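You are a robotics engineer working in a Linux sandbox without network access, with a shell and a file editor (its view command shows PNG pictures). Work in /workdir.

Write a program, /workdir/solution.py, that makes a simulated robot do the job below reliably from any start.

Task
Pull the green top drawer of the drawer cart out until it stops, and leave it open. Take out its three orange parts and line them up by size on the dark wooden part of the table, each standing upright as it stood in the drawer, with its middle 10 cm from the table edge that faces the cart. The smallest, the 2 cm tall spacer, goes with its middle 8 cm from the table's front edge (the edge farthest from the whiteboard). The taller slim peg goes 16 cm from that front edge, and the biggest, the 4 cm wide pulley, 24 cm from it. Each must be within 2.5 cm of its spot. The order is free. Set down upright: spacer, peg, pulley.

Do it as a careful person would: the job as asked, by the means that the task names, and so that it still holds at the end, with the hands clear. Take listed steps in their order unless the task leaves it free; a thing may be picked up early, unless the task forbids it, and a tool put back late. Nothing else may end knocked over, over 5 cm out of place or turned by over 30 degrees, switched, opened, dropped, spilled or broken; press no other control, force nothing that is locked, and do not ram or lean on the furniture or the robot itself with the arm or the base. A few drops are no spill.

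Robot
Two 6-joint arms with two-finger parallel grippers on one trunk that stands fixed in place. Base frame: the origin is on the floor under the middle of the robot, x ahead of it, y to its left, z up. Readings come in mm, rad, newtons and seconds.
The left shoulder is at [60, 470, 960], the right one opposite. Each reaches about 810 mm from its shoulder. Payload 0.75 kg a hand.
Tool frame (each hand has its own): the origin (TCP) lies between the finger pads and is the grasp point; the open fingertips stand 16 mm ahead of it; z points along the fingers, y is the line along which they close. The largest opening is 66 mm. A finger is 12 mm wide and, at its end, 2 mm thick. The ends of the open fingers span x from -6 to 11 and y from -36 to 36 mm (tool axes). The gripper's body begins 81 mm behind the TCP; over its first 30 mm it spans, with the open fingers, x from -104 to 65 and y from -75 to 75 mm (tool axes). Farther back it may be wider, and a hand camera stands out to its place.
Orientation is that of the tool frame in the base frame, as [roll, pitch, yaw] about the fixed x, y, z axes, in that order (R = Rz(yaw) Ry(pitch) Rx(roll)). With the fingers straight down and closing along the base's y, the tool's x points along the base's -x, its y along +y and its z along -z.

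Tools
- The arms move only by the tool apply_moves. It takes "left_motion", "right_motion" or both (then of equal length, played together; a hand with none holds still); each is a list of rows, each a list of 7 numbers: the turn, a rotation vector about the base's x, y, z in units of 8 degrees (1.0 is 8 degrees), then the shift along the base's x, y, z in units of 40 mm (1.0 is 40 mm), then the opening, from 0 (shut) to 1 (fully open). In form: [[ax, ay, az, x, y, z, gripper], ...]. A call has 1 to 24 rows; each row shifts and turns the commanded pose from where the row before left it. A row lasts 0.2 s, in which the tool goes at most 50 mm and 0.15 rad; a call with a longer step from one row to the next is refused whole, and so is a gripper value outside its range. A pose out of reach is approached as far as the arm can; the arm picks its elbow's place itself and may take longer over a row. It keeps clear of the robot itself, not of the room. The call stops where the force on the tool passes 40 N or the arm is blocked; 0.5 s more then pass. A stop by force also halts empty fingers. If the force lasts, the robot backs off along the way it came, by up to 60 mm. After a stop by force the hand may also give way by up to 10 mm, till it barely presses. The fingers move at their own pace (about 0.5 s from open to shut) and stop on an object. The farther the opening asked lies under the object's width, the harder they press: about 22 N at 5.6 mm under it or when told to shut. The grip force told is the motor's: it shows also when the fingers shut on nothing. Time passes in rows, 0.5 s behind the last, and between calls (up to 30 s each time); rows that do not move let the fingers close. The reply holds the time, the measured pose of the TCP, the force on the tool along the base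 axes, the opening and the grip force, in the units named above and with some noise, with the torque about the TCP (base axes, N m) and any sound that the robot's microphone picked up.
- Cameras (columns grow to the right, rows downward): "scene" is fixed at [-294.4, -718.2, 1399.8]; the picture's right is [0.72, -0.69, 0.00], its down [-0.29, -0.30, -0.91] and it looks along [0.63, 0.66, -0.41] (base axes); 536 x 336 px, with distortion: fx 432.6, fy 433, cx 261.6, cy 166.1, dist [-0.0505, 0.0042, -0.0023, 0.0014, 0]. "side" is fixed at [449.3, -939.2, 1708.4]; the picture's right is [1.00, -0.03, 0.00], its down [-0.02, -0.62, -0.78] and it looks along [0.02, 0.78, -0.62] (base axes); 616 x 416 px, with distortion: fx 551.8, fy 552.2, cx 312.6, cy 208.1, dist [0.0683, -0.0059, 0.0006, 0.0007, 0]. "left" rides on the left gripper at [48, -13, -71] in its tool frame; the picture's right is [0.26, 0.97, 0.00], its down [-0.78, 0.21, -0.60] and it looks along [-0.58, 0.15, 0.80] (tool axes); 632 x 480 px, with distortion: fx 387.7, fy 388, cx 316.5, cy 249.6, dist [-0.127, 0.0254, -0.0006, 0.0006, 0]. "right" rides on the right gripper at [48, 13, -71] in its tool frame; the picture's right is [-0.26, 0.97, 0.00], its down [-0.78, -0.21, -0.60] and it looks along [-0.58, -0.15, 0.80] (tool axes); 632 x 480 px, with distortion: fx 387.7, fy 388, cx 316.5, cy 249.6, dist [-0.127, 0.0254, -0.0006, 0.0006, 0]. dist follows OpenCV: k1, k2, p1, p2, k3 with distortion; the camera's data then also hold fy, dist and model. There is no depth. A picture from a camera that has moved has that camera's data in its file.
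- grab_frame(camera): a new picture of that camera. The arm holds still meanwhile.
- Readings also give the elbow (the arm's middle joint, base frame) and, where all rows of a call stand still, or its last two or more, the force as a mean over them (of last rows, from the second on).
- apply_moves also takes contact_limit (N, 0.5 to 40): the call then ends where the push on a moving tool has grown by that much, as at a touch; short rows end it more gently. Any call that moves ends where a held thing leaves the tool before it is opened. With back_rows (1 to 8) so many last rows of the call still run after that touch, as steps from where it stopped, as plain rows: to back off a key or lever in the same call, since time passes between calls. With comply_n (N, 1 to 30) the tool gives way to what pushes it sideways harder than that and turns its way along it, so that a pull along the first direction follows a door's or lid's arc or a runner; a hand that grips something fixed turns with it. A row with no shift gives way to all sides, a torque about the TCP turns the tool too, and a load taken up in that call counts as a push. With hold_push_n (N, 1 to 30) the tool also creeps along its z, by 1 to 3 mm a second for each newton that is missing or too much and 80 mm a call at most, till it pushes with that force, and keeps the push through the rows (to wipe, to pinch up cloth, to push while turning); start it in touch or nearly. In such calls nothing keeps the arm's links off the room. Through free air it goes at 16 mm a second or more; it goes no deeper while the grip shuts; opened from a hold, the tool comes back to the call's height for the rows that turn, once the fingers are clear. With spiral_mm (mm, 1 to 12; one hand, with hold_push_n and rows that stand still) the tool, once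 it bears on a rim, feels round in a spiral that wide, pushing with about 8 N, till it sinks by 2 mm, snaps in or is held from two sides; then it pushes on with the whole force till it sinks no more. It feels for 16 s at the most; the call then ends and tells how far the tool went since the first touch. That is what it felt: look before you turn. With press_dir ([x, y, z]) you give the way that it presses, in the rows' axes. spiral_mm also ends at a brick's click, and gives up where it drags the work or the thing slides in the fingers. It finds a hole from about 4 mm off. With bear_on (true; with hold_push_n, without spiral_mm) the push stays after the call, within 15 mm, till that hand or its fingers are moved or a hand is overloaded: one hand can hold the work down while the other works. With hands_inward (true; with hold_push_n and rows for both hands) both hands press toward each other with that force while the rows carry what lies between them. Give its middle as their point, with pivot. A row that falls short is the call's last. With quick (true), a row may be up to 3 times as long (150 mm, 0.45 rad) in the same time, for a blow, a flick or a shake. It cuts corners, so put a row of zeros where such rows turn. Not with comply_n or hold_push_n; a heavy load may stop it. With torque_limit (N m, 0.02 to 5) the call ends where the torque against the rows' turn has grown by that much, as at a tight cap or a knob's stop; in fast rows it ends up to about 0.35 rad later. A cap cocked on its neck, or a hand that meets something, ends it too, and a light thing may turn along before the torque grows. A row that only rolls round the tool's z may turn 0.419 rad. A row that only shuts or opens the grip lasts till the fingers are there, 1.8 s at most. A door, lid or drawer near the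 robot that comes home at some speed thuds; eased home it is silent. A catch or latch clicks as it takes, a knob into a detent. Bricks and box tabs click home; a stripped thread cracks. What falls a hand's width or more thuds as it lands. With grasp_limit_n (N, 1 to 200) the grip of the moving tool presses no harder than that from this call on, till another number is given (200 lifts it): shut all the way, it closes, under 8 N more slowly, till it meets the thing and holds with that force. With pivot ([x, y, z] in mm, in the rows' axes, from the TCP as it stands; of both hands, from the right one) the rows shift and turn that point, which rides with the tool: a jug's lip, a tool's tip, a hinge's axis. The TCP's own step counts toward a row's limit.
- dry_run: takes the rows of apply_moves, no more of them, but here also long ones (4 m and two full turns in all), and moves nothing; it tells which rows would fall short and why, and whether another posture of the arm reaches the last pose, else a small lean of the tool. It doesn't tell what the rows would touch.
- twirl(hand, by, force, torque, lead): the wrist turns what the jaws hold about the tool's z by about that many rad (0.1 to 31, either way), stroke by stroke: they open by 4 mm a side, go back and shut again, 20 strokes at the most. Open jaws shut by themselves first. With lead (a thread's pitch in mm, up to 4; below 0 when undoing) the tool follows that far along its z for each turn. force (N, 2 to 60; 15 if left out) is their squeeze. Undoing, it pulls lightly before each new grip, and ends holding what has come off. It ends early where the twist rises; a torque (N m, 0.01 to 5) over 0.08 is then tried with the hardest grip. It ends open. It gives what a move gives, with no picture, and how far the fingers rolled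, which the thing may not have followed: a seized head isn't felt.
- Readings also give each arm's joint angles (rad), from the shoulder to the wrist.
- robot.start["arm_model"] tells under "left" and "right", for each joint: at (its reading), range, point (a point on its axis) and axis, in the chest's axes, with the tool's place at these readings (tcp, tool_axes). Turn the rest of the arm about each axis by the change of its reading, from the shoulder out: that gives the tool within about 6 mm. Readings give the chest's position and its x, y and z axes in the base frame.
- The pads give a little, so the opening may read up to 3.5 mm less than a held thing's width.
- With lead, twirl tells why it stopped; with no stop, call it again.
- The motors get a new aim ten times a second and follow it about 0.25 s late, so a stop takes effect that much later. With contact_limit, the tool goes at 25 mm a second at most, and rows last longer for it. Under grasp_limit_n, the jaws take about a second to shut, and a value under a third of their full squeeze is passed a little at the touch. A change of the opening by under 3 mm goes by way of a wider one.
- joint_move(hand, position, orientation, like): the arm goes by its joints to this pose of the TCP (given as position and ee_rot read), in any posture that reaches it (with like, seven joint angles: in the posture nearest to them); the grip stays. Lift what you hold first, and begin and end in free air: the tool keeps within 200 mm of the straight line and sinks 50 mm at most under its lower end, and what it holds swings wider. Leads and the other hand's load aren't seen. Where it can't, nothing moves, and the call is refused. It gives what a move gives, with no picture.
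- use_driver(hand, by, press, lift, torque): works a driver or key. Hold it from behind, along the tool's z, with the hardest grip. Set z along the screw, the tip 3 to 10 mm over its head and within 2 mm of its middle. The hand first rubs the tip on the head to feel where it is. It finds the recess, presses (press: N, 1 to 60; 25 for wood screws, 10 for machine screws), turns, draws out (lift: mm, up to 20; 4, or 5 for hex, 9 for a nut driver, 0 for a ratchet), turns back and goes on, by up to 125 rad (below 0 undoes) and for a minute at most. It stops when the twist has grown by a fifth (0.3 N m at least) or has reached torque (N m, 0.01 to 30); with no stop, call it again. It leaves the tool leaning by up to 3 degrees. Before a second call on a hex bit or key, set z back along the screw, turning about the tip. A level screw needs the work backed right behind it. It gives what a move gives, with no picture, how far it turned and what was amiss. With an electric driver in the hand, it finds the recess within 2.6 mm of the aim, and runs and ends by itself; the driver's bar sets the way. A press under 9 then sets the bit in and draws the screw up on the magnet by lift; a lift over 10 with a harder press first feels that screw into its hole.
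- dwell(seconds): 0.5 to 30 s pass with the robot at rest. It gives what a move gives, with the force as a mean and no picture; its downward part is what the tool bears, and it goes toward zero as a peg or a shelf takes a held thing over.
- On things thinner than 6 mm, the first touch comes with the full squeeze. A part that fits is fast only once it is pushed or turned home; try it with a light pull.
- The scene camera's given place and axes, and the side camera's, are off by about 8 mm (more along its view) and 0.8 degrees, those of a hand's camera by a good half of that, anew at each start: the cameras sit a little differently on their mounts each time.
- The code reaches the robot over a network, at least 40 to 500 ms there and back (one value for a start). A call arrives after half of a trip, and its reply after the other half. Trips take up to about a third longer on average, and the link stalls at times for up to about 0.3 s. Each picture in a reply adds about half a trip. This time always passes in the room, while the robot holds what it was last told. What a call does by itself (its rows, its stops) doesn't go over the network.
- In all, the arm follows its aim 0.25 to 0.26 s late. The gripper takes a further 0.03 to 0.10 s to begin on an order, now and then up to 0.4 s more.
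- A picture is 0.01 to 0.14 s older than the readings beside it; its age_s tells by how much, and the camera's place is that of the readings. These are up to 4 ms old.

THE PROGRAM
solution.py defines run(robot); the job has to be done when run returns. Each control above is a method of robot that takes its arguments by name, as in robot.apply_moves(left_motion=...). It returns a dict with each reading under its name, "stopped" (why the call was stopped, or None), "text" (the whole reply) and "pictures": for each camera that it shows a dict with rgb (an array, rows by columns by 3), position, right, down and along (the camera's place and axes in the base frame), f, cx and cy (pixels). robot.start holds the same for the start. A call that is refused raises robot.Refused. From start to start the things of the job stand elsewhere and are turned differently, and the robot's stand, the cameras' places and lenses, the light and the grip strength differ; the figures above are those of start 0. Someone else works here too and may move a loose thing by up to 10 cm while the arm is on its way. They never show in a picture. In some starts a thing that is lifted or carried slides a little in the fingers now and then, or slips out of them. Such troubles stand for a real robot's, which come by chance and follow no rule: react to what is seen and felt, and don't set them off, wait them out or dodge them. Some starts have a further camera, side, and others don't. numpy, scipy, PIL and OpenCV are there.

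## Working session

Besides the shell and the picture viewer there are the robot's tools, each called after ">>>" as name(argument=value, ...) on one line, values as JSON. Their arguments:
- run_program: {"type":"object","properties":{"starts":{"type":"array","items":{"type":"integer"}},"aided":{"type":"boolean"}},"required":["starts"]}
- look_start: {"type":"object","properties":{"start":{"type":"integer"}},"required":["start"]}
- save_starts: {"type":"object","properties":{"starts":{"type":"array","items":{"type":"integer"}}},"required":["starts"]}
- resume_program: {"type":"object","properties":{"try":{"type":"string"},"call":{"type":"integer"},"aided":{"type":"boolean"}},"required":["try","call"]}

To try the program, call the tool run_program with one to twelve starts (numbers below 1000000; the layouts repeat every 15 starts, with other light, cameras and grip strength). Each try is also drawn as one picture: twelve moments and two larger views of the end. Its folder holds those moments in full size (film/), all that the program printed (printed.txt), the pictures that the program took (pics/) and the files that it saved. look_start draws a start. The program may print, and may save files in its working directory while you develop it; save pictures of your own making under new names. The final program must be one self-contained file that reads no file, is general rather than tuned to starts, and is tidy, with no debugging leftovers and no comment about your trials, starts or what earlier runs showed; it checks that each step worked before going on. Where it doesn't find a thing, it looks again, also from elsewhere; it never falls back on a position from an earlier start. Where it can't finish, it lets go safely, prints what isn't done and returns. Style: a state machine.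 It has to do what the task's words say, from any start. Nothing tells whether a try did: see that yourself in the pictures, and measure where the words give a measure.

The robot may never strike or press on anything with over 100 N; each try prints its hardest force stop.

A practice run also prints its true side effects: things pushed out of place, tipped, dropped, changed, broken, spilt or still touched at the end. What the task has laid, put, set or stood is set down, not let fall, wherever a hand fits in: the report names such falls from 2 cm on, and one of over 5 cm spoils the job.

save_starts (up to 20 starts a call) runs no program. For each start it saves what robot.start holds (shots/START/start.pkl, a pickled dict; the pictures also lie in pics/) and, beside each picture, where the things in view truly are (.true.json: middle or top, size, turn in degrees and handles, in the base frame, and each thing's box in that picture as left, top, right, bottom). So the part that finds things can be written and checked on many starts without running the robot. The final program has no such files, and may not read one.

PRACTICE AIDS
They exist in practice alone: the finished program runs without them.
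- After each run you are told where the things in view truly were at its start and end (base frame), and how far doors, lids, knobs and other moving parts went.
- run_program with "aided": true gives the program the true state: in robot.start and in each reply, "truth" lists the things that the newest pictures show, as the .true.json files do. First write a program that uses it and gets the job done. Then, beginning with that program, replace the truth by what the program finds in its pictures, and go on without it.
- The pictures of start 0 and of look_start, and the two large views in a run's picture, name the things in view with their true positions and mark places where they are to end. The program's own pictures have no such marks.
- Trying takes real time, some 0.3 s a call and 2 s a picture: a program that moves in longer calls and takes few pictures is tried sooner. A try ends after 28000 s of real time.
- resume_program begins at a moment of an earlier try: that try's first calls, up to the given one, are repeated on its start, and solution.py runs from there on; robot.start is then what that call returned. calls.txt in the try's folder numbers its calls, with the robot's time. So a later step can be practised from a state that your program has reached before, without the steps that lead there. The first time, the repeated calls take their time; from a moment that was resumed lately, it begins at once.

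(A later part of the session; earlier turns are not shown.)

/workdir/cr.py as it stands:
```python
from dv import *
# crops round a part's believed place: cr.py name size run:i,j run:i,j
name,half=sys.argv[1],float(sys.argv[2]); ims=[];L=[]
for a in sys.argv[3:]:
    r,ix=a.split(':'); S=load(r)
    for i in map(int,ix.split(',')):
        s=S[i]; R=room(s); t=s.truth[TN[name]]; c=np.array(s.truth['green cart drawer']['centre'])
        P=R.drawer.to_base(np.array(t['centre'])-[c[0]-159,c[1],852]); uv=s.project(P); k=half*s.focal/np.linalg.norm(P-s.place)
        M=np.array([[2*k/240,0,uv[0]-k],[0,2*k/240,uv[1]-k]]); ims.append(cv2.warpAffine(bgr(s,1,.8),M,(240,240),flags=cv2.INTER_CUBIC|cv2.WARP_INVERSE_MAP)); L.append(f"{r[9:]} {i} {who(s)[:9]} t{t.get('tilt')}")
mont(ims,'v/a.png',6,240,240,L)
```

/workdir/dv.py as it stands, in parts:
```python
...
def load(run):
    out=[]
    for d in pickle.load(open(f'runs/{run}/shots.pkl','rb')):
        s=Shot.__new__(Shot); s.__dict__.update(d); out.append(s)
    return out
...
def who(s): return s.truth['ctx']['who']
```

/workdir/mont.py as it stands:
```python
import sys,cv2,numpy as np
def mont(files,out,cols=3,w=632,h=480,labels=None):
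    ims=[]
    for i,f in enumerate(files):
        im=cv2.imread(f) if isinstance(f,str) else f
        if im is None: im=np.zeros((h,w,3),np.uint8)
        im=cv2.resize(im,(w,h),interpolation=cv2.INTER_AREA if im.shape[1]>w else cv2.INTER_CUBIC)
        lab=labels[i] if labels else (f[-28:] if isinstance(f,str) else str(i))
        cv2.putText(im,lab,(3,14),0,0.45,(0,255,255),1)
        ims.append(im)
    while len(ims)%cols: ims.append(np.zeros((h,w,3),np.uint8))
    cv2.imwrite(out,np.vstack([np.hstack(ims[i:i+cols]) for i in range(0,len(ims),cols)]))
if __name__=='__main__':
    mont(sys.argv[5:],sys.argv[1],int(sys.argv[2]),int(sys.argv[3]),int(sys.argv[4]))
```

```bash
cd /workdir && cat src/g_job.py
```

```text
# ---------------------------------------------------------------------------- the job

State = enum.Enum("State", "PARK CALIBRATE GRIP_HANDLE PULL SEARCH_DRAWER SEARCH_TABLE CHOOSE "
                           "TAKE CARRY SET_DOWN RECOVER WITHDRAW REPORT END")

# Views: the hand's place (in the base's, drawer's or table's frame), its lean and its heading (degrees).
ROOM_VIEWS = [(400, -260, 1020, 0, 0), (450, -380, 980, 15, 25), (480, -250, 960, 25, 0),
              (490, -200, 990, 0, -30), (420, -100, 1000, 15, -40), (330, -20, 1000, 5, -30),
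              (300, 80, 980, 20, -10), (330, 60, 960, 15, -85), (240, -50, 1000, 0, 20),
              (230, -200, 1050, 0, 40), (330, -250, 1020, -5, 85), (400, -150, 960, 5, 130),
              (450, -200, 980, 20, 100), (430, -120, 950, 30, 50), (350, -330, 1100, 20, 30)]
DRAWER_VIEWS = [(75, 50, 140, 8, -65), (50, 0, 165, -3, 15), (130, -65, 140, 5, 105)]
TABLE_VIEWS = [(160, -45, 215, 12, 110), (45, 20, 200, 5, 55), (-20, 95, 180, 15, 5)]
LEFT_REST, RIGHT_REST = np.array([330.0, 400.0, 1080.0]), np.array([330.0, -240.0, 1060.0])
SURE, LIKELY = 0.85, 0.7  # ratings from which a part counts as found, and as seen where it is expected
ON_SPOT = 12.0  # how far from its spot a part may stand, as measured
EASY_COST = 12.0  # a grasp that costs less is taken without weighing up the other parts
MOST_RECOVERIES, MOST_TAKES = 14, 22


class Job:
    """The state machine: each state has a method of its name, which returns the next state."""

    def __init__(self, robot):
        self.robot, self.arm = robot, Arm(robot, "right")
        self.room = self.planner = None
        self.drawer_stop = None  # the drawer's frame once it has been pulled to its stop
        self.part = self.held = None  # the part at hand, and its stance in the tool frame while it is held
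        self.grasp = self.release = NO_HOLD  # the holds in which it is taken and let go
        self.visits = Counter()

    def run(self):
        state = State.PARK
        while state is not State.END:
            self.visits[state] += 1
            try:
                state = getattr(self, state.name.lower())()
            except (Trouble, self.robot.Refused, ValueError, cv2.error) as trouble:
                print(f"{state.name}: {trouble}")
                if state is State.WITHDRAW:
                    state = State.REPORT
                elif self.visits[State.RECOVER] >= MOST_RECOVERIES or self.visits[State.CALIBRATE] > 4:
                    state = State.WITHDRAW
                else:
                    state = State.RECOVER

    # ---- helpers

    def _view_pose(self, place, lean, heading):
        """The hand's pose for a view: another one after each recovery, and always within reach."""
        swerve = (0, 1, -1)[self.visits[State.RECOVER] % 3]
        place = place + swerve * np.array([-15.0, 15.0, 0.0])
        bearing = self.arm.chain.bearing(place)
        axes = hand_axes(bearing, lean, heading + 12 * swerve - bearing)
        reach = place - WRIST_LENGTH * axes[:, 2] - self.arm.chain.shoulder
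        return place - unit(reach) * max(np.linalg.norm(reach) - 575, 0), axes

    def _travel(self, place, axes):
        """Go to a pose in free air on a way that keeps the hand and its load clear."""
        points = hand_points(round(self.arm.opening))
        if self.held:
            points = np.r_[points, part_edges(self.part, self.held, np.array([0, 1e3, 0]))[0][0]]
        joints = self.arm.joints + self.arm.calibration.joint_offsets
        self.arm.go(place, axes, via=self.planner.route(joints, place, axes, points), within=12)

    def _look_from(self, frame, views):
        self.arm.grip(FULL_OPENING)
        shots = []
        for *place, lean, heading in views:
            self._travel(*self._view_pose(frame.to_base(place), lean, heading))
            shots.append(self.arm.look())
        return shots

    def _find(self, parts, match):
        """Note where the shots show the parts, the clearest first."""
        if parts:
            part, stance, rating = max(((part, *match.seek(part)) for part in parts), key=lambda find: find[2])
            if rating >= SURE:
                self.room.stances[part] = stance
                match.blank(part, stance)
                self._find([other for other in parts if other is not part], match)

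    def _close_up(self, shot, stance):
        """A match on a shot of the part at hand, with the other parts left out."""
        match = PartMatch([shot], self.room.ground_at(stance.centre))
        for part, known in self.room.stances.items():
            if part is not self.part:
                match.blank(part, known)
        return match

    def _confirm(self, match, stance):
        """The stance of the part at hand, corrected across the line of sight."""
        sight = unit(stance.centre - match.shots[0].place)
        across = unit(np.cross(sight, match.shots[0].axes[:, 1]))
        stance, rating = match.settle(self.part, stance, [across, np.cross(across, sight)], [])
        if rating < LIKELY:
            raise Trouble(f"the {self.part.name} is not where it is expected")
        return stance

    def _update_others(self, match, stance):
        """Note any other part that a close-up shows in a new place."""
        match.blank(self.part, stance)
        self._find([part for part in PARTS if part is not self.part], match)

    def _holding(self):
        self.arm.rest()
        return self.held is not None and self.arm.opening > self.part.radius

    def _back_out(self):
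        """Rise above the drawer's rim: straight up with a part, else with the fingers loosened."""
        tcp, tool = self.arm.pose()
        if self._holding():
            self.arm.go(np.r_[tcp[:2], max(tcp[2], self.room.travel_height)], within=15, speed=60)
            return
        self.held = None
        self.arm.grip(max(self.arm.asked_opening, min(self.arm.opening + 8, FULL_OPENING)))
        if self.room and tcp[2] < self.room.travel_height - 10:
            top, hover = self.room.approach(tcp, tool)
            straddling = self.room.part_gaps(tcp[None]).min() < 10 or self.drawer_stop is None
            via = [(hover, tool)] if straddling else []
            self.arm.go(top if straddling else np.r_[tcp[:2], top[2]], via=via, within=15, speed=60)

    def _bring_over(self, hold):
        top, hover = self.room.approach(hold.place, hold.axes)
        self._travel(top, hold.axes)
        self.arm.go(hover, hold.axes, speed=80)

    def _let_go(self, hold):
        """Lower the held part until it rests, open and draw back; returns the part's stance."""
        self.arm.go(hold.place + 18 * UP, hold.axes, within=4, speed=50)
        self.arm.touch_down(hold.place, hold.axes)
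        if not self._holding():
            raise Trouble(f"the {self.part.name} has left the fingers")
        stance, self.held = self.held.from_tool(*self.arm.pose()), None
        self.arm.grip(hold.opening)
        self.arm.go(self.room.approach(hold.place, hold.axes)[1], hold.axes, speed=50)
        return stance

    # ---- states

    def park(self):
        """Take the left hand out of the way."""
        Arm(self.robot, "left").go(LEFT_REST, within=30)
        return State.CALIBRATE

    def calibrate(self):
        """Look round the room, calibrate the arm, and find the drawer and the table."""
        calibration = self.arm.calibration
        calibration.forget_shots()
        self.arm.grip(FULL_OPENING)
        for number, (*place, lean, heading) in enumerate(ROOM_VIEWS):
            pose = self._view_pose(np.array(place), lean, heading)
            if self.room and number == 0:
                self._travel(*pose)
            self.arm.go(*pose, within=15)
            calibration.add(self.arm.look())
        if calibration.solve() < 300:
            raise Trouble("the pictures share too few landmarks")
        drawer = find_drawer(calibration.shots)
        table = drawer and find_table(calibration.shots, drawer)
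        if not table:
            raise Trouble("the pictures do not show the green drawer and the table's corner")
        self.room = Room(drawer, table)
        self.planner = Planner(self.arm.chain, self.room)
        return State.GRIP_HANDLE

    def grip_handle(self):
        """Pinch the handle between a finger in front of it and one behind the drawer's wall."""
        arm, room = self.arm, self.room

        def pinch(back):
            return room.drawer.origin + axes @ (0, 17.5, -2 - back)

        for lean in (28, 32, 36, 40):
            axes = hand_axes(np.degrees(room.drawer.yaw), lean, 90)
            joints = arm.chain.posture(pinch(0), axes)
            if joints is not None and joints[2] > 0.7:
                break
        self._travel(pinch(90), axes)
        arm.go(pinch(70), axes, within=4)
        match = EdgeMatch(arm.calibration.shots[:5] + [arm.look()] * 3)
        room.drawer = match.refine(room.drawer, drawer_edges(0))
        arm.grip(46)
        arm.go(pinch(35), axes, within=2, speed=50)
        arm.go(pinch(0), axes, within=1.5, speed=30)
        arm.grip(0)
        if not 19 < arm.opening < 33:
            raise Trouble("the fingers have not caught the handle")
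        return State.PULL

    def pull(self):
        """Pull gently until something resists; it is the stop if a firmer tug does not get past it."""
        arm, drawer = self.arm, self.room.drawer
        start, axes = arm.pose()
        outward, travel, running = -drawer.axes[:, 0], 0.0, True
        arm.follow([(start + 10 * outward, axes)], 20)
        while running:
            onward = start + (travel + 50) * outward
            running = arm.follow([(onward, axes)], 15, contact_limit=7) or arm.tug(outward)
            travel = (arm.pose()[0] - start) @ outward
            self.room.drawer = Frame(drawer.origin + travel * outward, drawer.yaw)
            if arm.opening < 15 or travel > 330:
                raise Trouble("the handle has left the fingers")
        arm.grip(46)
        arm.go(arm.pose()[0] - 70 * axes[:, 2], axes)
        self.drawer_stop = self.room.drawer
        return State.SEARCH_DRAWER

    def search_drawer(self):
        """Check that the drawer is still at its stop, and find the parts in it."""
        room = self.room
        shots = self._look_from(room.drawer, DRAWER_VIEWS)
        room.drawer = follow_drawer(shots, room.drawer)
        pushed_in = self.drawer_stop.to_local(room.drawer.origin)[0]
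        if pushed_in > 5:
            self.drawer_stop = None
            raise Trouble("the drawer is not at its stop")
        if pushed_in < 0:
            self.drawer_stop = room.drawer
        ground = room.drawer_ground()
        room.forget(ground)
        self._find(PARTS, PartMatch(shots, ground))
        in_drawer = [part for part, stance in room.stances.items() if ground.covers(stance.centre)]
        return State.CHOOSE if in_drawer and len(room.stances) == len(PARTS) else State.SEARCH_TABLE

    def search_table(self):
        """Find the parts on the table, wherever they were meant to be."""
        room, ground = self.room, self.room.table_ground()
        match = PartMatch(self._look_from(room.table, TABLE_VIEWS), ground)
        room.forget(ground)
        self._find([part for part in PARTS if part not in room.stances], match)
        return State.CHOOSE

    def choose(self):
        """Choose the next part: a fallen one, else the biggest that is easy to take, else the easiest."""
        room, stances = self.room, self.room.stances
        waiting = [part for part in PARTS if room.miss(part) > ON_SPOT]
        if not waiting or self.visits[State.TAKE] >= MOST_TAKES:
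            return State.WITHDRAW
        movable = [part for part in PARTS
                   if part in stances and (part in waiting or room.near_fallen(stances[part].centre))]
        self.grasp = NO_HOLD
        for part in sorted(movable, key=lambda each: stances[each].standing):
            hold = self.planner.grasp(part)
            if hold.cost < self.grasp.cost:
                self.part, self.grasp = part, hold
                if hold.cost < EASY_COST or not stances[part].standing:
                    break
        if self.grasp is NO_HOLD:
            raise Trouble("cannot find or reach the " + " and the ".join(part.name for part in waiting))
        return State.TAKE

    def take(self):
        """Look at the part from close by, grasp it and lift it."""
        arm, room, part = self.arm, self.room, self.part
        _, place, axes, opening = self.grasp
        top, hover = room.approach(place, axes)
        self._travel(top, axes)
        arm.grip(opening)
        arm.go(hover, axes, within=4, speed=70)
        match = self._close_up(arm.look(), room.stances[part])
        stance = self._confirm(match, room.stances[part])
        shift = stance.centre - room.stances[part].centre
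        self._update_others(match, stance)
        crowded = room.part_gaps(place + hand_points(opening) @ axes.T, part).min() < 1
        if crowded or np.linalg.norm(shift) > min(4 + self.visits[State.RECOVER], 8):
            raise Trouble("a part has moved")
        arm.go(place + shift - 20 * axes[:, 2], axes, within=2.5, speed=40)
        arm.go(place + shift, axes, within=1.5, speed=30)
        arm.grip(0)
        if abs(arm.opening + 1.5 - grip_width(part, stance.axis @ axes)) > 4:
            raise Trouble(f"the fingers have not caught the {part.name}")
        held = stance.to_tool(*arm.pose())
        self.held = held._replace(centre=held.centre * (1, 0, 1))
        del room.stances[part]
        arm.go(np.r_[place[:2] + shift[:2], room.travel_height], axes, within=12, speed=70)
        return State.CARRY

    def carry(self):
        """Bring the part over its place, and look how it sits in the fingers by then."""
        room, part = self.room, self.part
        planned = self.planner.release(part, self.held)
        self._bring_over(planned)
        if not self._holding():
            raise Trouble(f"the {part.name} has left the fingers")
        shot = self.arm.look()
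        self.held = PartMatch([shot], room.table_ground()).in_hand(part, self.held)
        stance = self.held.from_tool(*shot.tool)
        self._update_others(self._close_up(shot, stance), stance)
        self.release = self.planner.release(part, self.held, planned.axes)
        shift, swing = self.release.place - planned.place, turn_between(planned.axes, self.release.axes)
        if np.linalg.norm(shift) > 30 or np.linalg.norm(swing) > 0.35:
            self._back_out()
            self._bring_over(self.release)
        return State.SET_DOWN

    def set_down(self):
        """Set the part down and look whether it stands."""
        arm, room, part = self.arm, self.room, self.part
        stance = room.stances[part] = self._let_go(self.release).at_rest(part, room.table.origin[2])
        room.stances[part] = self._confirm(self._close_up(arm.look(), stance), stance)
        arm.go(room.approach(self.release.place, self.release.axes)[0], within=12)
        return State.SEARCH_DRAWER if room.miss(part) <= ON_SPOT else State.SEARCH_TABLE

    def recover(self):
        """Get clear, then go on with what is in the hand or look at everything anew."""
        self._back_out()
        if self.held:
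            return State.CARRY
        if self.drawer_stop is None:
            return State.CALIBRATE
        self.room.stances.clear()
        return State.SEARCH_DRAWER

    def withdraw(self):
        """Put a part that is still held back where it was taken, and take the hand clear."""
        self._back_out()
        if self.held:
            self._bring_over(self.grasp)
            self._let_go(self.grasp)
            self._back_out()
        if self.room:
            self._travel(RIGHT_REST, hand_axes(0, 0))
        return State.REPORT

    def report(self):
        """Print what is not done, if anything."""
        undone = [] if self.drawer_stop else ["the drawer is not pulled out to its stop"]
        undone += [f"the {part.name} is not seen standing on its spot" for part in PARTS
                   if not self.room or self.room.miss(part) > ON_SPOT]
        print("Not done: " + "; ".join(undone) + "." if undone else "Done.")
        return State.END


def run(robot):
    Job(robot).run()
```

```bash
cd /workdir && cat src/b_cam.py src/c_furn.py
```

```text
# ---------------------------------------------------------------------------- pictures

class Shot:
    """A picture of the hand camera; Calibration.locate gives it its true place and axes."""

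    def __init__(self, picture, joints, opening):
        self.rgb = np.ascontiguousarray(picture["rgb"], np.uint8)
        self.joints, self.opening = joints, opening
        self.focal = picture["f"]
        self.lens = np.array([[picture["f"], 0, picture["cx"]],
                              [0, picture.get("fy", picture["f"]), picture["cy"]], [0, 0, 1]])
        self.distortion = np.array(picture.get("dist", np.zeros(5)), float)
        axes = np.array([picture["right"], picture["down"], picture["along"]], float).T
        self.place = self.read_place = np.array(picture["position"], float)
        self.axes = self.read_axes = Rotation.from_matrix(axes).as_matrix()
        self.tool = None

    def sights(self, pixels):
        """Lines of sight of pixels in the camera's axes, at unit depth."""
        flat = cv2.undistortPointsIter(np.array(pixels, float).reshape(-1, 1, 2), self.lens,
                                       self.distortion, None, None, (cv2.TERM_CRITERIA_COUNT, 12, 0))
        return np.c_[flat[:, 0], np.ones(len(flat))]

    def on_level(self, pixels, height):
        rays = self.sights(pixels) @ self.axes.T
        return self.place + rays * ((height - self.place[2]) / np.minimum(rays[:, 2:], -1e-3))

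    def project(self, points):
        """Pixels of points; those far out of view are put well outside the picture."""
        local = (points - self.place) @ self.axes
        x, y = np.moveaxis(local[..., :2] / np.maximum(local[..., 2:], 1e-3), -1, 0)
        k1, k2, p1, p2, k3 = self.distortion
        rr = x * x + y * y
        gain = 1 + rr * (k1 + rr * (k2 + rr * k3))
        bent = np.stack([x * gain + 2 * p1 * x * y + p2 * (rr + 2 * x * x),
                         y * gain + 2 * p2 * x * y + p1 * (rr + 2 * y * y)], -1)
        return np.where(rr[..., None] < 2.5, bent * self.lens.diagonal()[:2] + self.lens[:2, 2], -1e3)

    def past_fingers(self, margin):
        """Mask of the pixels that pass the fingers by a margin (pixels)."""
        rows, columns = self.rgb.shape[:2]
        grid = np.stack(np.meshgrid(np.arange(0.5, columns, 2), np.arange(0.5, rows, 2)), -1)
        sights, free = self.sights(grid), True
        tcp, tool = self.tool
        for side in (-1, 1):
            local = (tcp + finger_corners(side, self.opening) @ tool.T - self.place) @ self.axes
            outline = ConvexHull(local[:, :2] / np.maximum(local[:, 2:], 3.0))
            free = free & ((sights @ outline.equations.T).max(1) > margin / self.focal)
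        free = free.reshape(grid.shape[:2]).astype(np.uint8)
        return cv2.resize(free, (columns, rows), interpolation=cv2.INTER_NEAREST)


def sample(image, pixels):
    """Values of a one-channel image between its pixels; zero outside it."""
    return map_coordinates(image, [pixels[..., 1], pixels[..., 0]], np.float32, order=1)


def channels(rgb):
    return np.moveaxis(cv2.GaussianBlur(rgb, (0, 0), 1).astype(np.float32), -1, 0)


def ramp(values, start, width):
    """A soft threshold, from 0 to 1."""
    return np.clip((values - start) / width, 0, 1)


class Calibration:
    """Joint offsets and the hand camera's seat, fitted so that all pictures agree on the room.

    The unknowns: offsets of the five outer joints (that of the first only turns the whole
    frame), then the camera's shift and turn in the tool frame.
    """
    SPREAD = np.r_[np.radians([1.0, 1.0, 3.0, 3.0, 3.0]), [6.0] * 3, np.radians([0.3] * 3)]

    def __init__(self, chain):
        self.chain = chain
        self.errors = np.zeros(len(self.SPREAD))
        self.forget_shots()

    def forget_shots(self):
        self.shots, self.sights, self.looks, self.links = [], [], [], []

    @property
    def joint_offsets(self):
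        return np.r_[0.0, self.errors[:5]]

    def _poses(self, shot, errors):
        read_tcp, read_tool = self.chain.forward(shot.joints)
        tcp, tool = self.chain.forward(shot.joints + np.r_[0.0, errors[:5]])
        place = tcp + tool @ (read_tool.T @ (shot.read_place - read_tcp) + errors[5:8])
        return place, tool @ turn(errors[8:]) @ read_tool.T @ shot.read_axes, (tcp, tool)

    def locate(self, shot):
        shot.place, shot.axes, shot.tool = self._poses(shot, self.errors)
        return shot

    def add(self, shot):
        """Find the shot's landmarks and link them to those of the earlier shots."""
        grey = cv2.cvtColor((255 * (shot.rgb / 255.0) ** 0.6).astype(np.uint8), cv2.COLOR_RGB2GRAY)
        finder = cv2.SIFT_create(2500, contrastThreshold=0.012)
        marks, looks = finder.detectAndCompute(grey, shot.past_fingers(35))
        if len(marks) < 20:
            return
        sights = shot.sights(np.array([mark.pt for mark in marks]) - 0.25)
        looks = np.sqrt(looks / np.maximum(looks.sum(1, keepdims=True), 1))
        firsts = np.cumsum([0] + [len(earlier) for earlier in self.looks])
        for first, old_sights, old_looks in zip(firsts, self.sights, self.looks):
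            unlike = np.sqrt(np.maximum(1 - looks @ old_looks.T, 0))
            partner = unlike.argmin(1)
            best, second = np.partition(unlike, 1, axis=1)[:, :2].T
            mutual = unlike.argmin(0)[partner] == np.arange(len(looks))
            new = np.flatnonzero(mutual & (best < 0.78 * second))
            if len(new) < 15:
                continue
            old = partner[new]
            _, agree = cv2.findEssentialMat(sights[new, :2], old_sights[old, :2], np.eye(3),
                                            cv2.RANSAC, 0.999, 1.2 / shot.focal)
            if agree is not None and np.count_nonzero(agree) >= 12:
                self.links.append(np.c_[firsts[-1] + new, first + old][agree[:, 0] > 0])
        self.shots.append(shot)
        self.sights.append(sights)
        self.looks.append(looks)

    def _sightings(self):
        """Landmark, shot and line of sight of each sighting, sorted by landmark."""
        shot = np.repeat(np.arange(len(self.shots)), [len(sights) for sights in self.sights])
        links = np.concatenate(self.links)
        graph = coo_matrix((np.ones(len(links)), tuple(links.T)), shape=(len(shot),) * 2)
        mark = connected_components(graph, directed=False)[1]
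        times = np.bincount(mark)
        in_shots = np.bincount(np.unique(np.c_[mark, shot], axis=0)[:, 0])
        kept = np.flatnonzero(((times > 1) & (times == in_shots))[mark])
        kept = kept[np.argsort(mark[kept], kind="stable")]
        mark = np.unique(mark[kept], return_inverse=True)[1]
        return mark, shot[kept], unit(np.concatenate(self.sights)[kept])

    def solve(self):
        """Fit the unknowns; returns how many sightings then agree within a pixel."""
        if not self.links:
            return 0
        mark, shot, sights = self._sightings()
        firsts = np.flatnonzero(np.r_[1, np.diff(mark)])
        weights, ranges = np.ones(len(mark)), np.full(len(mark), 500.0)

        def misses(errors):
            poses = [self._poses(each, errors) for each in self.shots]
            places = np.array([pose[0] for pose in poses])[shot]
            rays = np.einsum("nij,nj->ni", np.array([pose[1] for pose in poses])[shot], sights)
            across = (1 + 1e-9) * np.eye(3) - rays[:, :, None] * rays[:, None, :]
            across *= ((weights / ranges) ** 2)[:, None, None]
            marks = np.linalg.solve(np.add.reduceat(across, firsts),
                                    np.add.reduceat(across @ places[:, :, None], firsts))
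            ways = marks[mark, :, 0] - places
            lengths = np.maximum(np.linalg.norm(ways, axis=1), 120.0)
            return self.shots[0].focal * (ways / lengths[:, None] - rays), lengths

        def residuals(errors):
            return np.r_[(misses(errors)[0] * weights[:, None]).ravel(), errors / self.SPREAD]

        for slack in (20, 14, 10, 7, 5, 3, 2, 1.4, 1, 0.7, 0.5, 0.5, 0.5, 0.5, 0.5):
            miss, ranges = misses(self.errors)
            worst = np.maximum.reduceat((miss ** 2).sum(1), firsts)[mark]
            weights = 1 / (slack + worst / (6 * slack))
            now = residuals(self.errors)
            nudges = np.diag(1e-4 * self.SPREAD)
            slopes = np.array([residuals(self.errors + nudge) - now for nudge in nudges]).T
            self.errors = self.errors - nudges @ np.linalg.lstsq(slopes, now, rcond=None)[0]
        for each in self.shots:
            self.locate(each)
        return np.count_nonzero(np.linalg.norm(misses(self.errors)[0], axis=1) < 1)


# ---------------------------------------------------------------------------- furniture

# The drawer's frame: origin in the middle of the rim's inner front edge, x into the cart.
RIM_HEIGHT = 852.0
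HANDLE_FRONT, HANDLE_HALF_WIDTH, HANDLE_LIP = -25.0, 50.0, -16.0
RIM_WIDTH, DRAWER_HALF_WIDTH, DRAWER_FLOOR = 8.0, 130.0, -65.0
OPEN_LENGTH = 240.0  # how much of the open drawer stands clear of the cart
WALL_INSET = 8.0  # by which the walls slope inward from the rim to the floor
# The table's frame: origin at the front corner next to the cart, x toward the whiteboard.
TABLE_HEIGHT = 740.0


def line(start, end):
    return np.linspace(start, end, 14)


def mirrored(curves):
    return [curve * (1, side, 1) for curve in curves for side in (-1, 1)]


class EdgeMatch:
    """Rates how well the edges of a model lie on the colour steps of several shots."""

    def __init__(self, shots):
        self.shots = shots
        self.free = [shot.past_fingers(6).astype(np.float32) for shot in shots]
        for free in self.free:
            free[:4] = free[-4:] = free[:, :4] = free[:, -4:] = 0
        self.focus(2.0)

    def focus(self, blur):
        self.blur = blur
        self.images = [cv2.GaussianBlur(np.sqrt(shot.rgb.astype(np.float32)), (0, 0), blur)
                       for shot in self.shots]

    def support(self, curves):
        """For curves (base frame): the strength of each, summed over the shots, and how many see it."""
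        strength, seen = 0.0, 0.0
        for shot, image, free in zip(self.shots, self.images, self.free):
            pixels = shot.project(curves)
            across = self.blur * unit(np.gradient(pixels, axis=1) + 1e-9)[..., ::-1] * (1, -1)
            one, other = (cv2.remap(image, (pixels + side).astype(np.float32), None, cv2.INTER_LINEAR)
                          for side in (across, -across))
            visible = sample(free, pixels)
            step = ((one - other) * visible[..., None]).sum(1) / (visible.sum(1, keepdims=True) + 1)
            strength = strength + np.sqrt(np.linalg.norm(step, axis=1)) * visible.mean(1)
            seen = seen + visible.mean(1)
        return strength, seen

    def clarity(self, curves):
        strength, seen = self.support(curves)
        return strength / (seen + 0.5)

    def refine(self, frame, curves):
        """The frame near the given one in which the curves fit best."""
        def moved(change):
            return Frame(frame.origin + change[:3], frame.yaw + change[3] / 150)

        weights = self.support(frame.to_base(curves))[1]
        change = np.zeros(4)
        for blur, reach in ((2.5, 4.0), (1.4, 2.0), (0.8, 1.0)):
            self.focus(blur)
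            simplex = change + reach * np.r_[np.zeros((1, 4)), np.eye(4)]
            change = minimize(lambda trial: -self.clarity(moved(trial).to_base(curves)) @ weights, change,
                              method="Nelder-Mead",
                              options={"initial_simplex": simplex, "xatol": 0.05 * reach, "fatol": 1}).x
        return moved(change)


def greenness(rgb):
    red, green, blue = channels(rgb)
    return ramp((green - np.maximum(red, blue)) / (green + 12), 0.1, 0.12)


def drawer_edges(length):
    """The drawer's edges, for a rim that stands so far out of the cart."""
    bend = np.linspace(0, np.pi / 2, 14)
    arc = np.c_[-np.cos(bend), np.sin(bend), 0 * bend]
    inner, outer, hub = DRAWER_HALF_WIDTH, DRAWER_HALF_WIDTH + RIM_WIDTH, (12, DRAWER_HALF_WIDTH - 12, 0)
    front, half, lip = HANDLE_FRONT, HANDLE_HALF_WIDTH, HANDLE_LIP
    edges = [line((0, 0, 0), (0, 60, 0)), line((0, 60, 0), (0, inner - 12, 0)),
             hub + 12 * arc, hub + (12 + RIM_WIDTH) * arc,
             line((front, 0, 0), (front, half, 0)), line((front, 0, lip), (front, half, lip)),
             line((front, half, 0), (front, half, lip)), line((front, half, 0), (-RIM_WIDTH, half, 0)),
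             line((-RIM_WIDTH, half, 0), (-RIM_WIDTH, inner - 12, 0))]
    for start in np.arange(12, length - 70, 70):
        edges += [line((start, side, 0), (start + 70, side, 0)) for side in (inner, outer)]
    return np.array(mirrored(edges))


def find_drawer(shots):
    """The drawer's frame, sought by its green front wall; None if the shots do not show it."""
    wall = corners((3,), np.linspace(-112, 112, 9), (-58, -32, -6))
    around = np.r_[corners((3,), np.linspace(-100, 100, 7), (-84, -96)),
                   corners((0,), (-158, -146, 146, 158), (-58, -44, -30))]
    probes = np.r_[wall, around]
    worth = np.r_[np.full(len(wall), 1 / len(wall)), np.full(len(around), -1 / len(around))]
    origins = corners(np.arange(350, 850, 6), np.arange(-500, 0, 6), (RIM_HEIGHT,))
    views = [(shot, greenness(shot.rgb), shot.past_fingers(4).astype(np.float32)) for shot in shots]
    best, found = 0.55, None
    for yaw in np.radians([0, -5, 5, -10, 10]):
        points = origins[:, None] + probes @ turn(yaw * UP).T
        green, seen = 0.0, 0.5
        for shot, colour, free in views:
            pixels = shot.project(points)
            green, seen = green + sample(colour * free, pixels), seen + sample(free, pixels)
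        score = (green / seen) @ worth
        if score.max() > best:
            best, found = score.max(), Frame(origins[score.argmax()], yaw)
    return found and EdgeMatch(shots).refine(found, drawer_edges(0))


def follow_drawer(shots, drawer):
    """The frame of the drawer that was pulled out, wherever it now stands on its runners."""
    match, front = EdgeMatch(shots), drawer_edges(0)
    frames = [Frame(drawer.to_base((slide, 0, 0)), drawer.yaw) for slide in np.arange(-10, OPEN_LENGTH, 2)]
    clearest = max(frames, key=lambda frame: match.clarity(frame.to_base(front)).mean())
    return match.refine(clearest, drawer_edges(OPEN_LENGTH))


def find_table(shots, drawer):
    """The table's frame, sought by the two edges at its corner; None if the shots do not show it."""
    match = EdgeMatch(shots)
    stretches = np.array([line((start, 0, 0), (start + 90, 0, 0)) for start in (15, 105, 195)])
    side_edge, front_edge = stretches, stretches[..., [1, 0, 2]]

    def clearest(edge, places):
        curves = drawer.to_base((places[:, None, None] + edge).reshape(-1, *edge.shape[1:]))
        strength, seen = (each.reshape(len(places), -1).mean(1) for each in match.support(curves))
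        return places[np.argmax(strength / (seen + 2))]

    robot, level = -drawer.origin[0], (TABLE_HEIGHT - RIM_HEIGHT,)
    side = clearest(side_edge, corners((robot + 330,), np.arange(150, 400, 1.5), level))[1]
    corner = clearest(front_edge, corners(robot + np.arange(200, 480, 1.5), (side,), level))
    edges = np.r_[side_edge, front_edge]
    table = match.refine(Frame(drawer.to_base(corner), drawer.yaw), edges)
    return table if match.clarity(table.to_base(edges)).reshape(2, -1).mean(1).min() > 0.6 else None
```

```bash
cd /workdir && ls runs | tail -30 && cat dv.py && python3 - <<'E'
from dv import *
S=load('017_start13')
for i,s in enumerate(S): print(i,who(s),end=' | ')
E
```

```text
010_start23
010_start26
010_start29
011_start23
012_start29
013_start23
013_start24
013_start25
013_start27
013_start28
013_start30
013_start31
013_start32
013_start33
013_start34
014_start1
014_start10
014_start2
014_start3
014_start8
014_start9
015_start14
015_start15
015_start4
016_start11
016_start9
017_start13
017_start16
017_start18
017_start4
import importlib,pickle,sys,glob
from core import *
from mont import mont
from vis import dots,bgr,dense
np.set_printoptions(suppress=True,linewidth=200,precision=1)
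def load(run):
    out=[]
    for d in pickle.load(open(f'runs/{run}/shots.pkl','rb')):
        s=Shot.__new__(Shot); s.__dict__.update(d); out.append(s)
    return out
def tomo(shots,fr,axis,span,us,zs):
    # edge support of lines along local axis
    U,Z=np.meshgrid(us,zs); P=np.zeros(U.shape+(len(span),3)); P[...,axis]=span; P[...,1-axis]=U[...,None]; P[...,2]=Z[...,None]
    P=fr.to_base(P); tot=0; n=0
    for s in shots:
        uv=s.project(P); t=unit(s.project(P+fr.axes[:,axis])-uv+1e-9); nn=t[...,::-1]*[1,-1]
        m=sample(s.past_fingers(5).astype(np.float32),uv)>.9
        g=np.stack([(sample(np.sqrt(s.rgb[...,c].astype(np.float32)),uv+.6*nn)-sample(np.sqrt(s.rgb[...,c].astype(np.float32)),uv-.6*nn))*m for c in range(3)],-1)
        ok=m.mean(-1)>.5
        tot=tot+np.sqrt(np.linalg.norm(g.sum(-2),axis=-1)/np.maximum(m.sum(-1),1))*ok; n=n+ok
    return tot/(n+.5)
def show(T,us,zs,sc):
    im=cv2.applyColorMap((255*np.clip((T-np.percentile(T,30))/(T.max()-np.percentile(T,30)),0,1)).astype(np.uint8),cv2.COLORMAP_INFERNO); im=cv2.resize(im,None,fx=sc,fy=sc)
    for i,u in enumerate(us):
        if abs(u%10)<1e-6:
            cv2.putText(im,str(int(u)),(i*sc-10,10),0,.35,(255,255,255))
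            for j,z in enumerate(zs):
                if abs(z%10)<1e-6: cv2.circle(im,(i*sc+sc//2,j*sc+sc//2),1,(255,255,0),-1); cv2.putText(im,str(int(z)),(0,j*sc+6),0,.35,(255,255,255))
    return im
PN={p.name:p for p in PARTS}; TN={'pulley':'printed pulley','peg':'solid printed peg','spacer':'long printed spacer'}
def runs(*a): return sorted(sum(([d[5:] for d in glob.glob(f'runs/{x}_start*')] for x in a),[]),key=lambda d:int(d.split('start')[1]))
def room(s):
    c=s.truth['ctx']; R=Room(Frame(*c['D']),Frame(*c['T'])); R.stances={PN[k]:Stance(*v) for k,v in c['stances'].items()}; return R
def draw(im,s,p,st,col=(0,255,0),sc=1): dots(im,s.project(part_edges(p,st,s.place)[0])[0],col,sc,r=1)
def who(s): return s.truth['ctx']['who']
0 calibrate | 1 calibrate | 2 calibrate | 3 calibrate | 4 calibrate | 5 calibrate | 6 calibrate | 7 calibrate | 8 calibrate | 9 calibrate | 10 calibrate | 11 calibrate | 12 calibrate | 13 calibrate | 14 calibrate | 15 grip_handle | 16 search_drawer | 17 search_drawer | 18 search_drawer | 19 take | 20 carry | 21 set_down | 22 search_drawer | 23 search_drawer | 24 search_drawer | 25 take | 26 search_drawer | 27 search_drawer | 28 search_drawer | 29 search_table | 30 search_table | 31 search_table | 32 take | 33 carry | 34 set_down | 35 search_table | 36 search_table | 37 search_table | 38 take | 39 carry | 40 set_down | 41 search_drawer | 42 search_drawer | 43 search_drawer | 44 take | 45 carry | 46 set_down | 47 search_drawer | 48 search_drawer | 49 search_drawer | 50 search_table | 51 search_table | 52 search_table | 
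```

```bash
cd /workdir && python3 cr.py peg 35 017_start13:16,17,18,25,29,30,31,32,33,34,35,36,37,38,39,40,50,51
```

```text
(no output)
```

View /workdir/v/a.png

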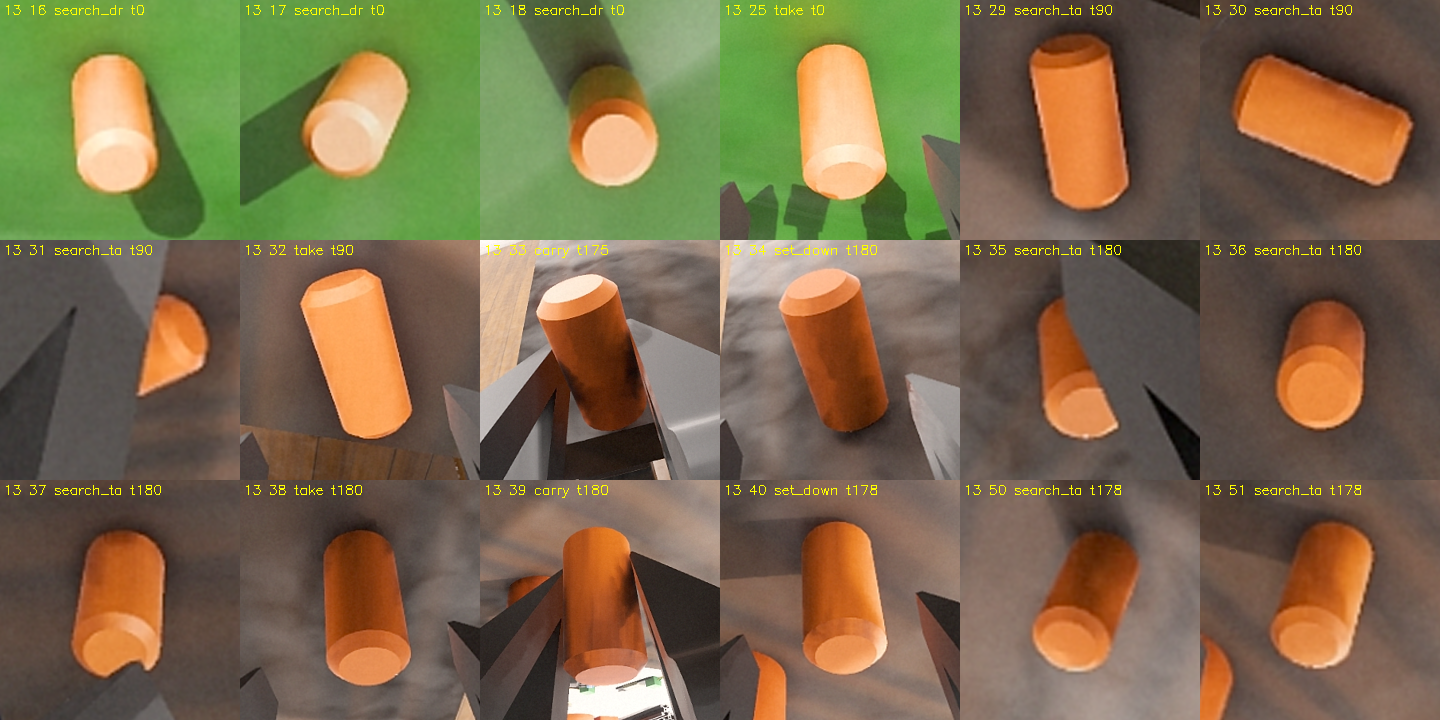

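```bash
cd /workdir && cat devdrop.py && cat devlog.py | head -60 && python3 - <<'E'
from dv import *
import os
for r in sorted(os.listdir('runs')):
    if not os.path.exists(f'runs/{r}/shots.pkl'): continue
    try: S=load(r)
    except Exception as e: continue
    for n,tn in TN.items():
        L=[(i,s) for i,s in enumerate(S) if isinstance(getattr(s,'truth',None),dict) and tn in s.truth and 60<(s.truth[tn].get('tilt') or 0)<120]
        if L: print(r,n,L[0][0],str(L[0][1].truth[tn])[:260])
E
```

```text
_carry=Job.carry; _DROP={}
def carry(self):
    if not _DROP:
        n=int(abs(self.robot.start['right_position'][0]*10+self.robot.start['left_position'][1]*70)); rng=np.random.default_rng(n)
        _DROP.update(part=PARTS[rng.integers(3)],where=rng.choice(['drawer','table']))
    if _DROP['part'] is self.part:
        _DROP['part']=None; a=self.arm
        if _DROP['where']=='table':
            h=self.planner.release(self.part,self.held); top,hov=self.room.approach(h.place,h.axes); self._travel(top,h.axes); a.go(hov+20*UP,h.axes)
        a.grip(a.opening+5); a.grip(0); LOG('DROPPED',self.part.name,_DROP['where']); print('staged drop:',self.part.name,_DROP['where'])
    return _carry(self)
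Job.carry=carry

import pickle, sys, traceback
np.set_printoptions(suppress=True,linewidth=200,precision=1)
SHOTS=[]
class Spy:
    def __init__(s,r): s._r=r; s._f=open('spy.txt','w'); s._n=0; s.truth=r.start.get('truth'); s.tr={}
    def __getattr__(s,k):
        f=getattr(s._r,k)
        if k in('start','Refused'): return f
        def g(**kw):
            r=f(**kw); s._n+=1
            who='<'.join(x.name for x in traceback.extract_stack()[::-1][1:6] if x.name not in('_play','follow','run','<module>','inner','_run_code','_run_module_as_main'))
            m=kw.get('right_motion'); d=f"{len(m)}r {np.sum(m,0)[3:6]*40}" if m else ''
            o={a:b for a,b in kw.items() if 'motion' not in a and a not in('seconds','camera')}
            if 'right_position' in r:
                extra=[x[:110] for x in r['text'].split('\n') if not x.startswith(('left','right_','chest','time','right joints','head','stops so far'))]
                s._f.write(f"{s._n} {r['time']} {who} {d} {o or ''} p{r['right_position']} F{r['right_wrist_force']} o{r['right_opening']}/{r['right_gripper_force']} q{np.degrees(r['right_joint angles'])[ARM_JOINTS]} {extra or ''}\n")
            else: s._f.write(f"{s._n} {who} {k} shot{len(SHOTS)}\n")
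            if r.get('truth'): s.truth=r['truth']; s.tr.update({t['name']:t for t in s.truth})
            s._f.flush(); return r
        return g
_look=Arm.look
def look2(self,*a,**k):
    s=_look(self,*a,**k); s.call=self.robot._n; s.truth=dict(self.robot.tr); SHOTS.append(s); return s
Arm.look=look2
inner=run
def run(robot):
    spy=Spy(robot)
    class Tee:
        def __init__(s,o): s.o=o
        def write(s,t): s.o.write(t); spy._f.write(t)
        def flush(s): s.o.flush()
    old=sys.stdout; sys.stdout=Tee(old)
    try: inner(spy)
    finally:
        sys.stdout=old; spy._f.flush()
        keep='rgb joints opening focal lens distortion place axes read_place read_axes tool call truth'.split()
        pickle.dump([{k:getattr(s,k) for k in keep} for s in SHOTS],open('shots.pkl','wb'))
014_start1 pulley 20 {'name': 'printed pulley', 'centre': [570.0, -237.0, 808.0], 'size': [42.0, 42.0, 45.0], 'yaw': 41.0, 'tilt': 90, 'foot_top_z': [778.0, 838.0]}
014_start10 spacer 32 {'name': 'long printed spacer', 'centre': [463.0, -180.0, 794.0], 'size': [14.0, 13.0, 20.0], 'yaw': -76.0, 'tilt': 90, 'foot_top_z': [784.0, 803.0]}
014_start2 pulley 20 {'name': 'printed pulley', 'centre': [454.0, 56.0, 761.0], 'size': [42.0, 42.0, 45.0], 'yaw': 43.0, 'tilt': 90, 'foot_top_z': [735.0, 787.0]}
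014_start3 peg 26 {'name': 'solid printed peg', 'centre': [445.0, -218.0, 798.0], 'size': [22.0, 22.0, 45.0], 'yaw': 162.0, 'tilt': 90, 'foot_top_z': [782.0, 813.0]}
014_start8 spacer 32 {'name': 'long printed spacer', 'centre': [286.0, -42.0, 747.0], 'size': [14.0, 13.0, 20.0], 'yaw': -85.0, 'tilt': 90, 'foot_top_z': [738.0, 755.0]}
014_start9 peg 26 {'name': 'solid printed peg', 'centre': [410.0, -14.0, 751.0], 'size': [22.0, 22.0, 45.0], 'yaw': 115.0, 'tilt': 90, 'foot_top_z': [736.0, 766.0]}
017_start13 peg 26 {'name': 'solid printed peg', 'centre': [443.0, -35.0, 751.0], 'size': [22.0, 22.0, 45.0], 'yaw': 26.0, 'tilt': 90, 'foot_top_z': [736.0, 766.0]}
```

```bash
cd /workdir && python3 - <<'E'
from dv import *
import re
for r,n in [('014_start1','pulley'),('014_start10','spacer'),('014_start2','pulley'),('014_start3','peg'),('014_start8','spacer'),('014_start9','peg'),('017_start13','peg')]:
    S=load(r); L=open(f'runs/{r}/spy.txt').read().split('\n'); k=[i for i,l in enumerate(L) if 'staged drop' in l or 'DROPPED' in l][0]
    p=[np.array(eval(m.group(1))) for l in L[:k] for m in [re.search(r' p(\[[^\]]*\])',l)] if m][-1]
    # believed lying stance when taken; final tilt
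    out=[]
    for i,s in enumerate(S):
        st=s.truth['ctx']['stances'].get(n)
        t=s.truth.get(TN[n])
        if st is not None and abs(st[1][2])<.5 and who(s)=='take':
            out.append((i,np.round(st[0]),np.round(st[1],2),t['yaw'],'tool z',np.round(s.tool[1][:,2],2)))
    print(r,n,'drop at',p,out[:1],'final tilt',S[-1].truth[TN[n]].get('tilt'))
E
```

```text
Traceback (most recent call last):
  File "<stdin>", line 9, in <module>
AttributeError: 'NoneType' object has no attribute 'get'
```

```bash
cd /workdir && cat devjob.py | head -50; python3 - <<'E'
from dv import *
import re
for r,n in [('014_start1','pulley'),('014_start10','spacer'),('014_start2','pulley'),('014_start3','peg'),('014_start8','spacer'),('014_start9','peg'),('017_start13','peg')]:
    S=load(r); L=open(f'runs/{r}/spy.txt').read().split('\n'); k=[i for i,l in enumerate(L) if 'staged drop' in l or 'DROPPED' in l][0]
    p=[np.array(eval(m.group(1))) for l in L[:k] for m in [re.search(r' p(\[[^\]]*\])',l)] if m][-1]
    out=[]
    for i,s in enumerate(S):
        st=(s.truth['ctx'].get('stances') or {}).get(n)
        t=s.truth.get(TN[n])
        if st is not None and abs(st[1][2])<.5 and who(s)=='take':
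            out.append((i,np.round(st[0]),np.round(st[1],2),t['yaw']))
    print(r,n,'drop at',p,out[:1],'final tilt',S[-1].truth[TN[n]].get('tilt'))
E
```

```text
MOST_RECOVERIES=min(MOST_RECOVERIES,DEVT)
def LOG(*a):
    JOB.robot._f.write('# '+' '.join(str(x) for x in a)+'\n')
def _wrap(cls,name,post):
    f=getattr(cls,name)
    def g(self,*a,**k):
        r=f(self,*a,**k); post(self,r,*a); return r
    setattr(cls,name,g)
def _desc(h):
    if h.cost==np.inf: return 'NONE'
    y=h.axes[:,1]; return f"c{h.cost:.1f} h{np.degrees(np.arctan2(-y[0],y[1])):.0f} l{np.degrees(np.arcsin(-h.axes[2,0])):.0f} o{h.opening:.0f} {h.place}"
def _setjob(self,r,*a):
    global JOB; JOB=self
_wrap(Job,'__init__',_setjob)
for _s in State:
    if hasattr(Job,_s.name.lower()): _wrap(Job,_s.name.lower(),lambda s,r:LOG('->',r.name,'tcp',s.arm.pose()[0],*(['D',s.room.drawer.origin,round(np.degrees(s.room.drawer.yaw),2),'T',s.room.table.origin,round(np.degrees(s.room.table.yaw),2)] if s.room and r.name in('CHOOSE','GRIP_HANDLE','PULL') else [])))
_wrap(Planner,'grasp',lambda s,r,p:LOG('grasp',p.name,_desc(r)))
_wrap(Planner,'release',lambda s,r,p,h,*a:LOG('release',p.name,h.centre,np.round(h.axis,2).tolist(),_desc(r)))
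_wrap(PartMatch,'settle',lambda s,r,p,*a:LOG('settle',p.name,r[0].centre,np.round(r[0].axis,2).tolist(),round(float(r[1]),2)) if r[1]>.45 or len(s.shots)==1 else 0)
_wrap(Arm,'grip',lambda s,r,*a:LOG('grip',a,'tcp',s.pose()[0]))
def _tag(s,r):
    j=JOB; r.truth['ctx']=dict(who=[x.name for x in traceback.extract_stack() if x.name.upper() in State.__members__][-1],D=j.room and (j.room.drawer.origin,j.room.drawer.yaw),T=j.room and (j.room.table.origin,j.room.table.yaw),part=j.part and j.part.name,held=j.held and tuple(j.held),stances=j.room and {p.name:tuple(v) for p,v in j.room.stances.items()})
_wrap(Arm,'look',_tag)
_wrap(PartMatch,'in_hand',lambda s,r,p,h:LOG('inhand',p.name,h.centre,'>',r.centre,'tilt',np.degrees(np.cross(h.axis,r.axis)),0))
_LAST={}
def _tr(s,r):
    for k in ('long printed spacer','solid printed peg','printed pulley'):
        t=r.truth.get(k)
        if t and _LAST.get(k)!=(t['centre'],t.get('tilt')):
            _LAST[k]=(t['centre'],t.get('tilt')); LOG('TRUE',k.split()[-1],*_LAST[k],'shot',len(SHOTS)-1)
_wrap(Arm,'look',_tr)
014_start1 pulley drop at [ 566.2 -247.7  885.6] [(23, array([ 580., -245.,  812.]), array([ 0.7, -0.8,  0. ]), 41.0)] final tilt 0
014_start10 spacer drop at [ 477.9 -152.5  895.9] [(44, array([ 459., -175.,  790.]), array([1. , 0.2, 0. ]), -76.0)] final tilt 0
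014_start2 pulley drop at [493.5  12.3 824.3] [(26, array([457.,  61., 761.]), array([-0.7,  0.7,  0. ]), 43.0)] final tilt 180
014_start3 peg drop at [ 528.1 -334.4  904.5] [(41, array([ 436., -198.,  794.]), array([0.2, 1. , 0. ]), 162.0)] final tilt 0
014_start8 spacer drop at [376.3 -27.4 812.8] [(38, array([276., -36., 746.]), array([-1. , -0.1,  0. ]), -85.0)] final tilt 0
014_start9 peg drop at [426.6  -6.7 836.9] [(32, array([407., -12., 746.]), array([-0.9, -0.4,  0. ]), 115.0)] final tilt 0
017_start13 peg drop at [424.5   9.  830.9] [(32, array([454., -36., 748.]), array([-0.4,  0.9,  0. ]), 26.0)] final tilt 178
```

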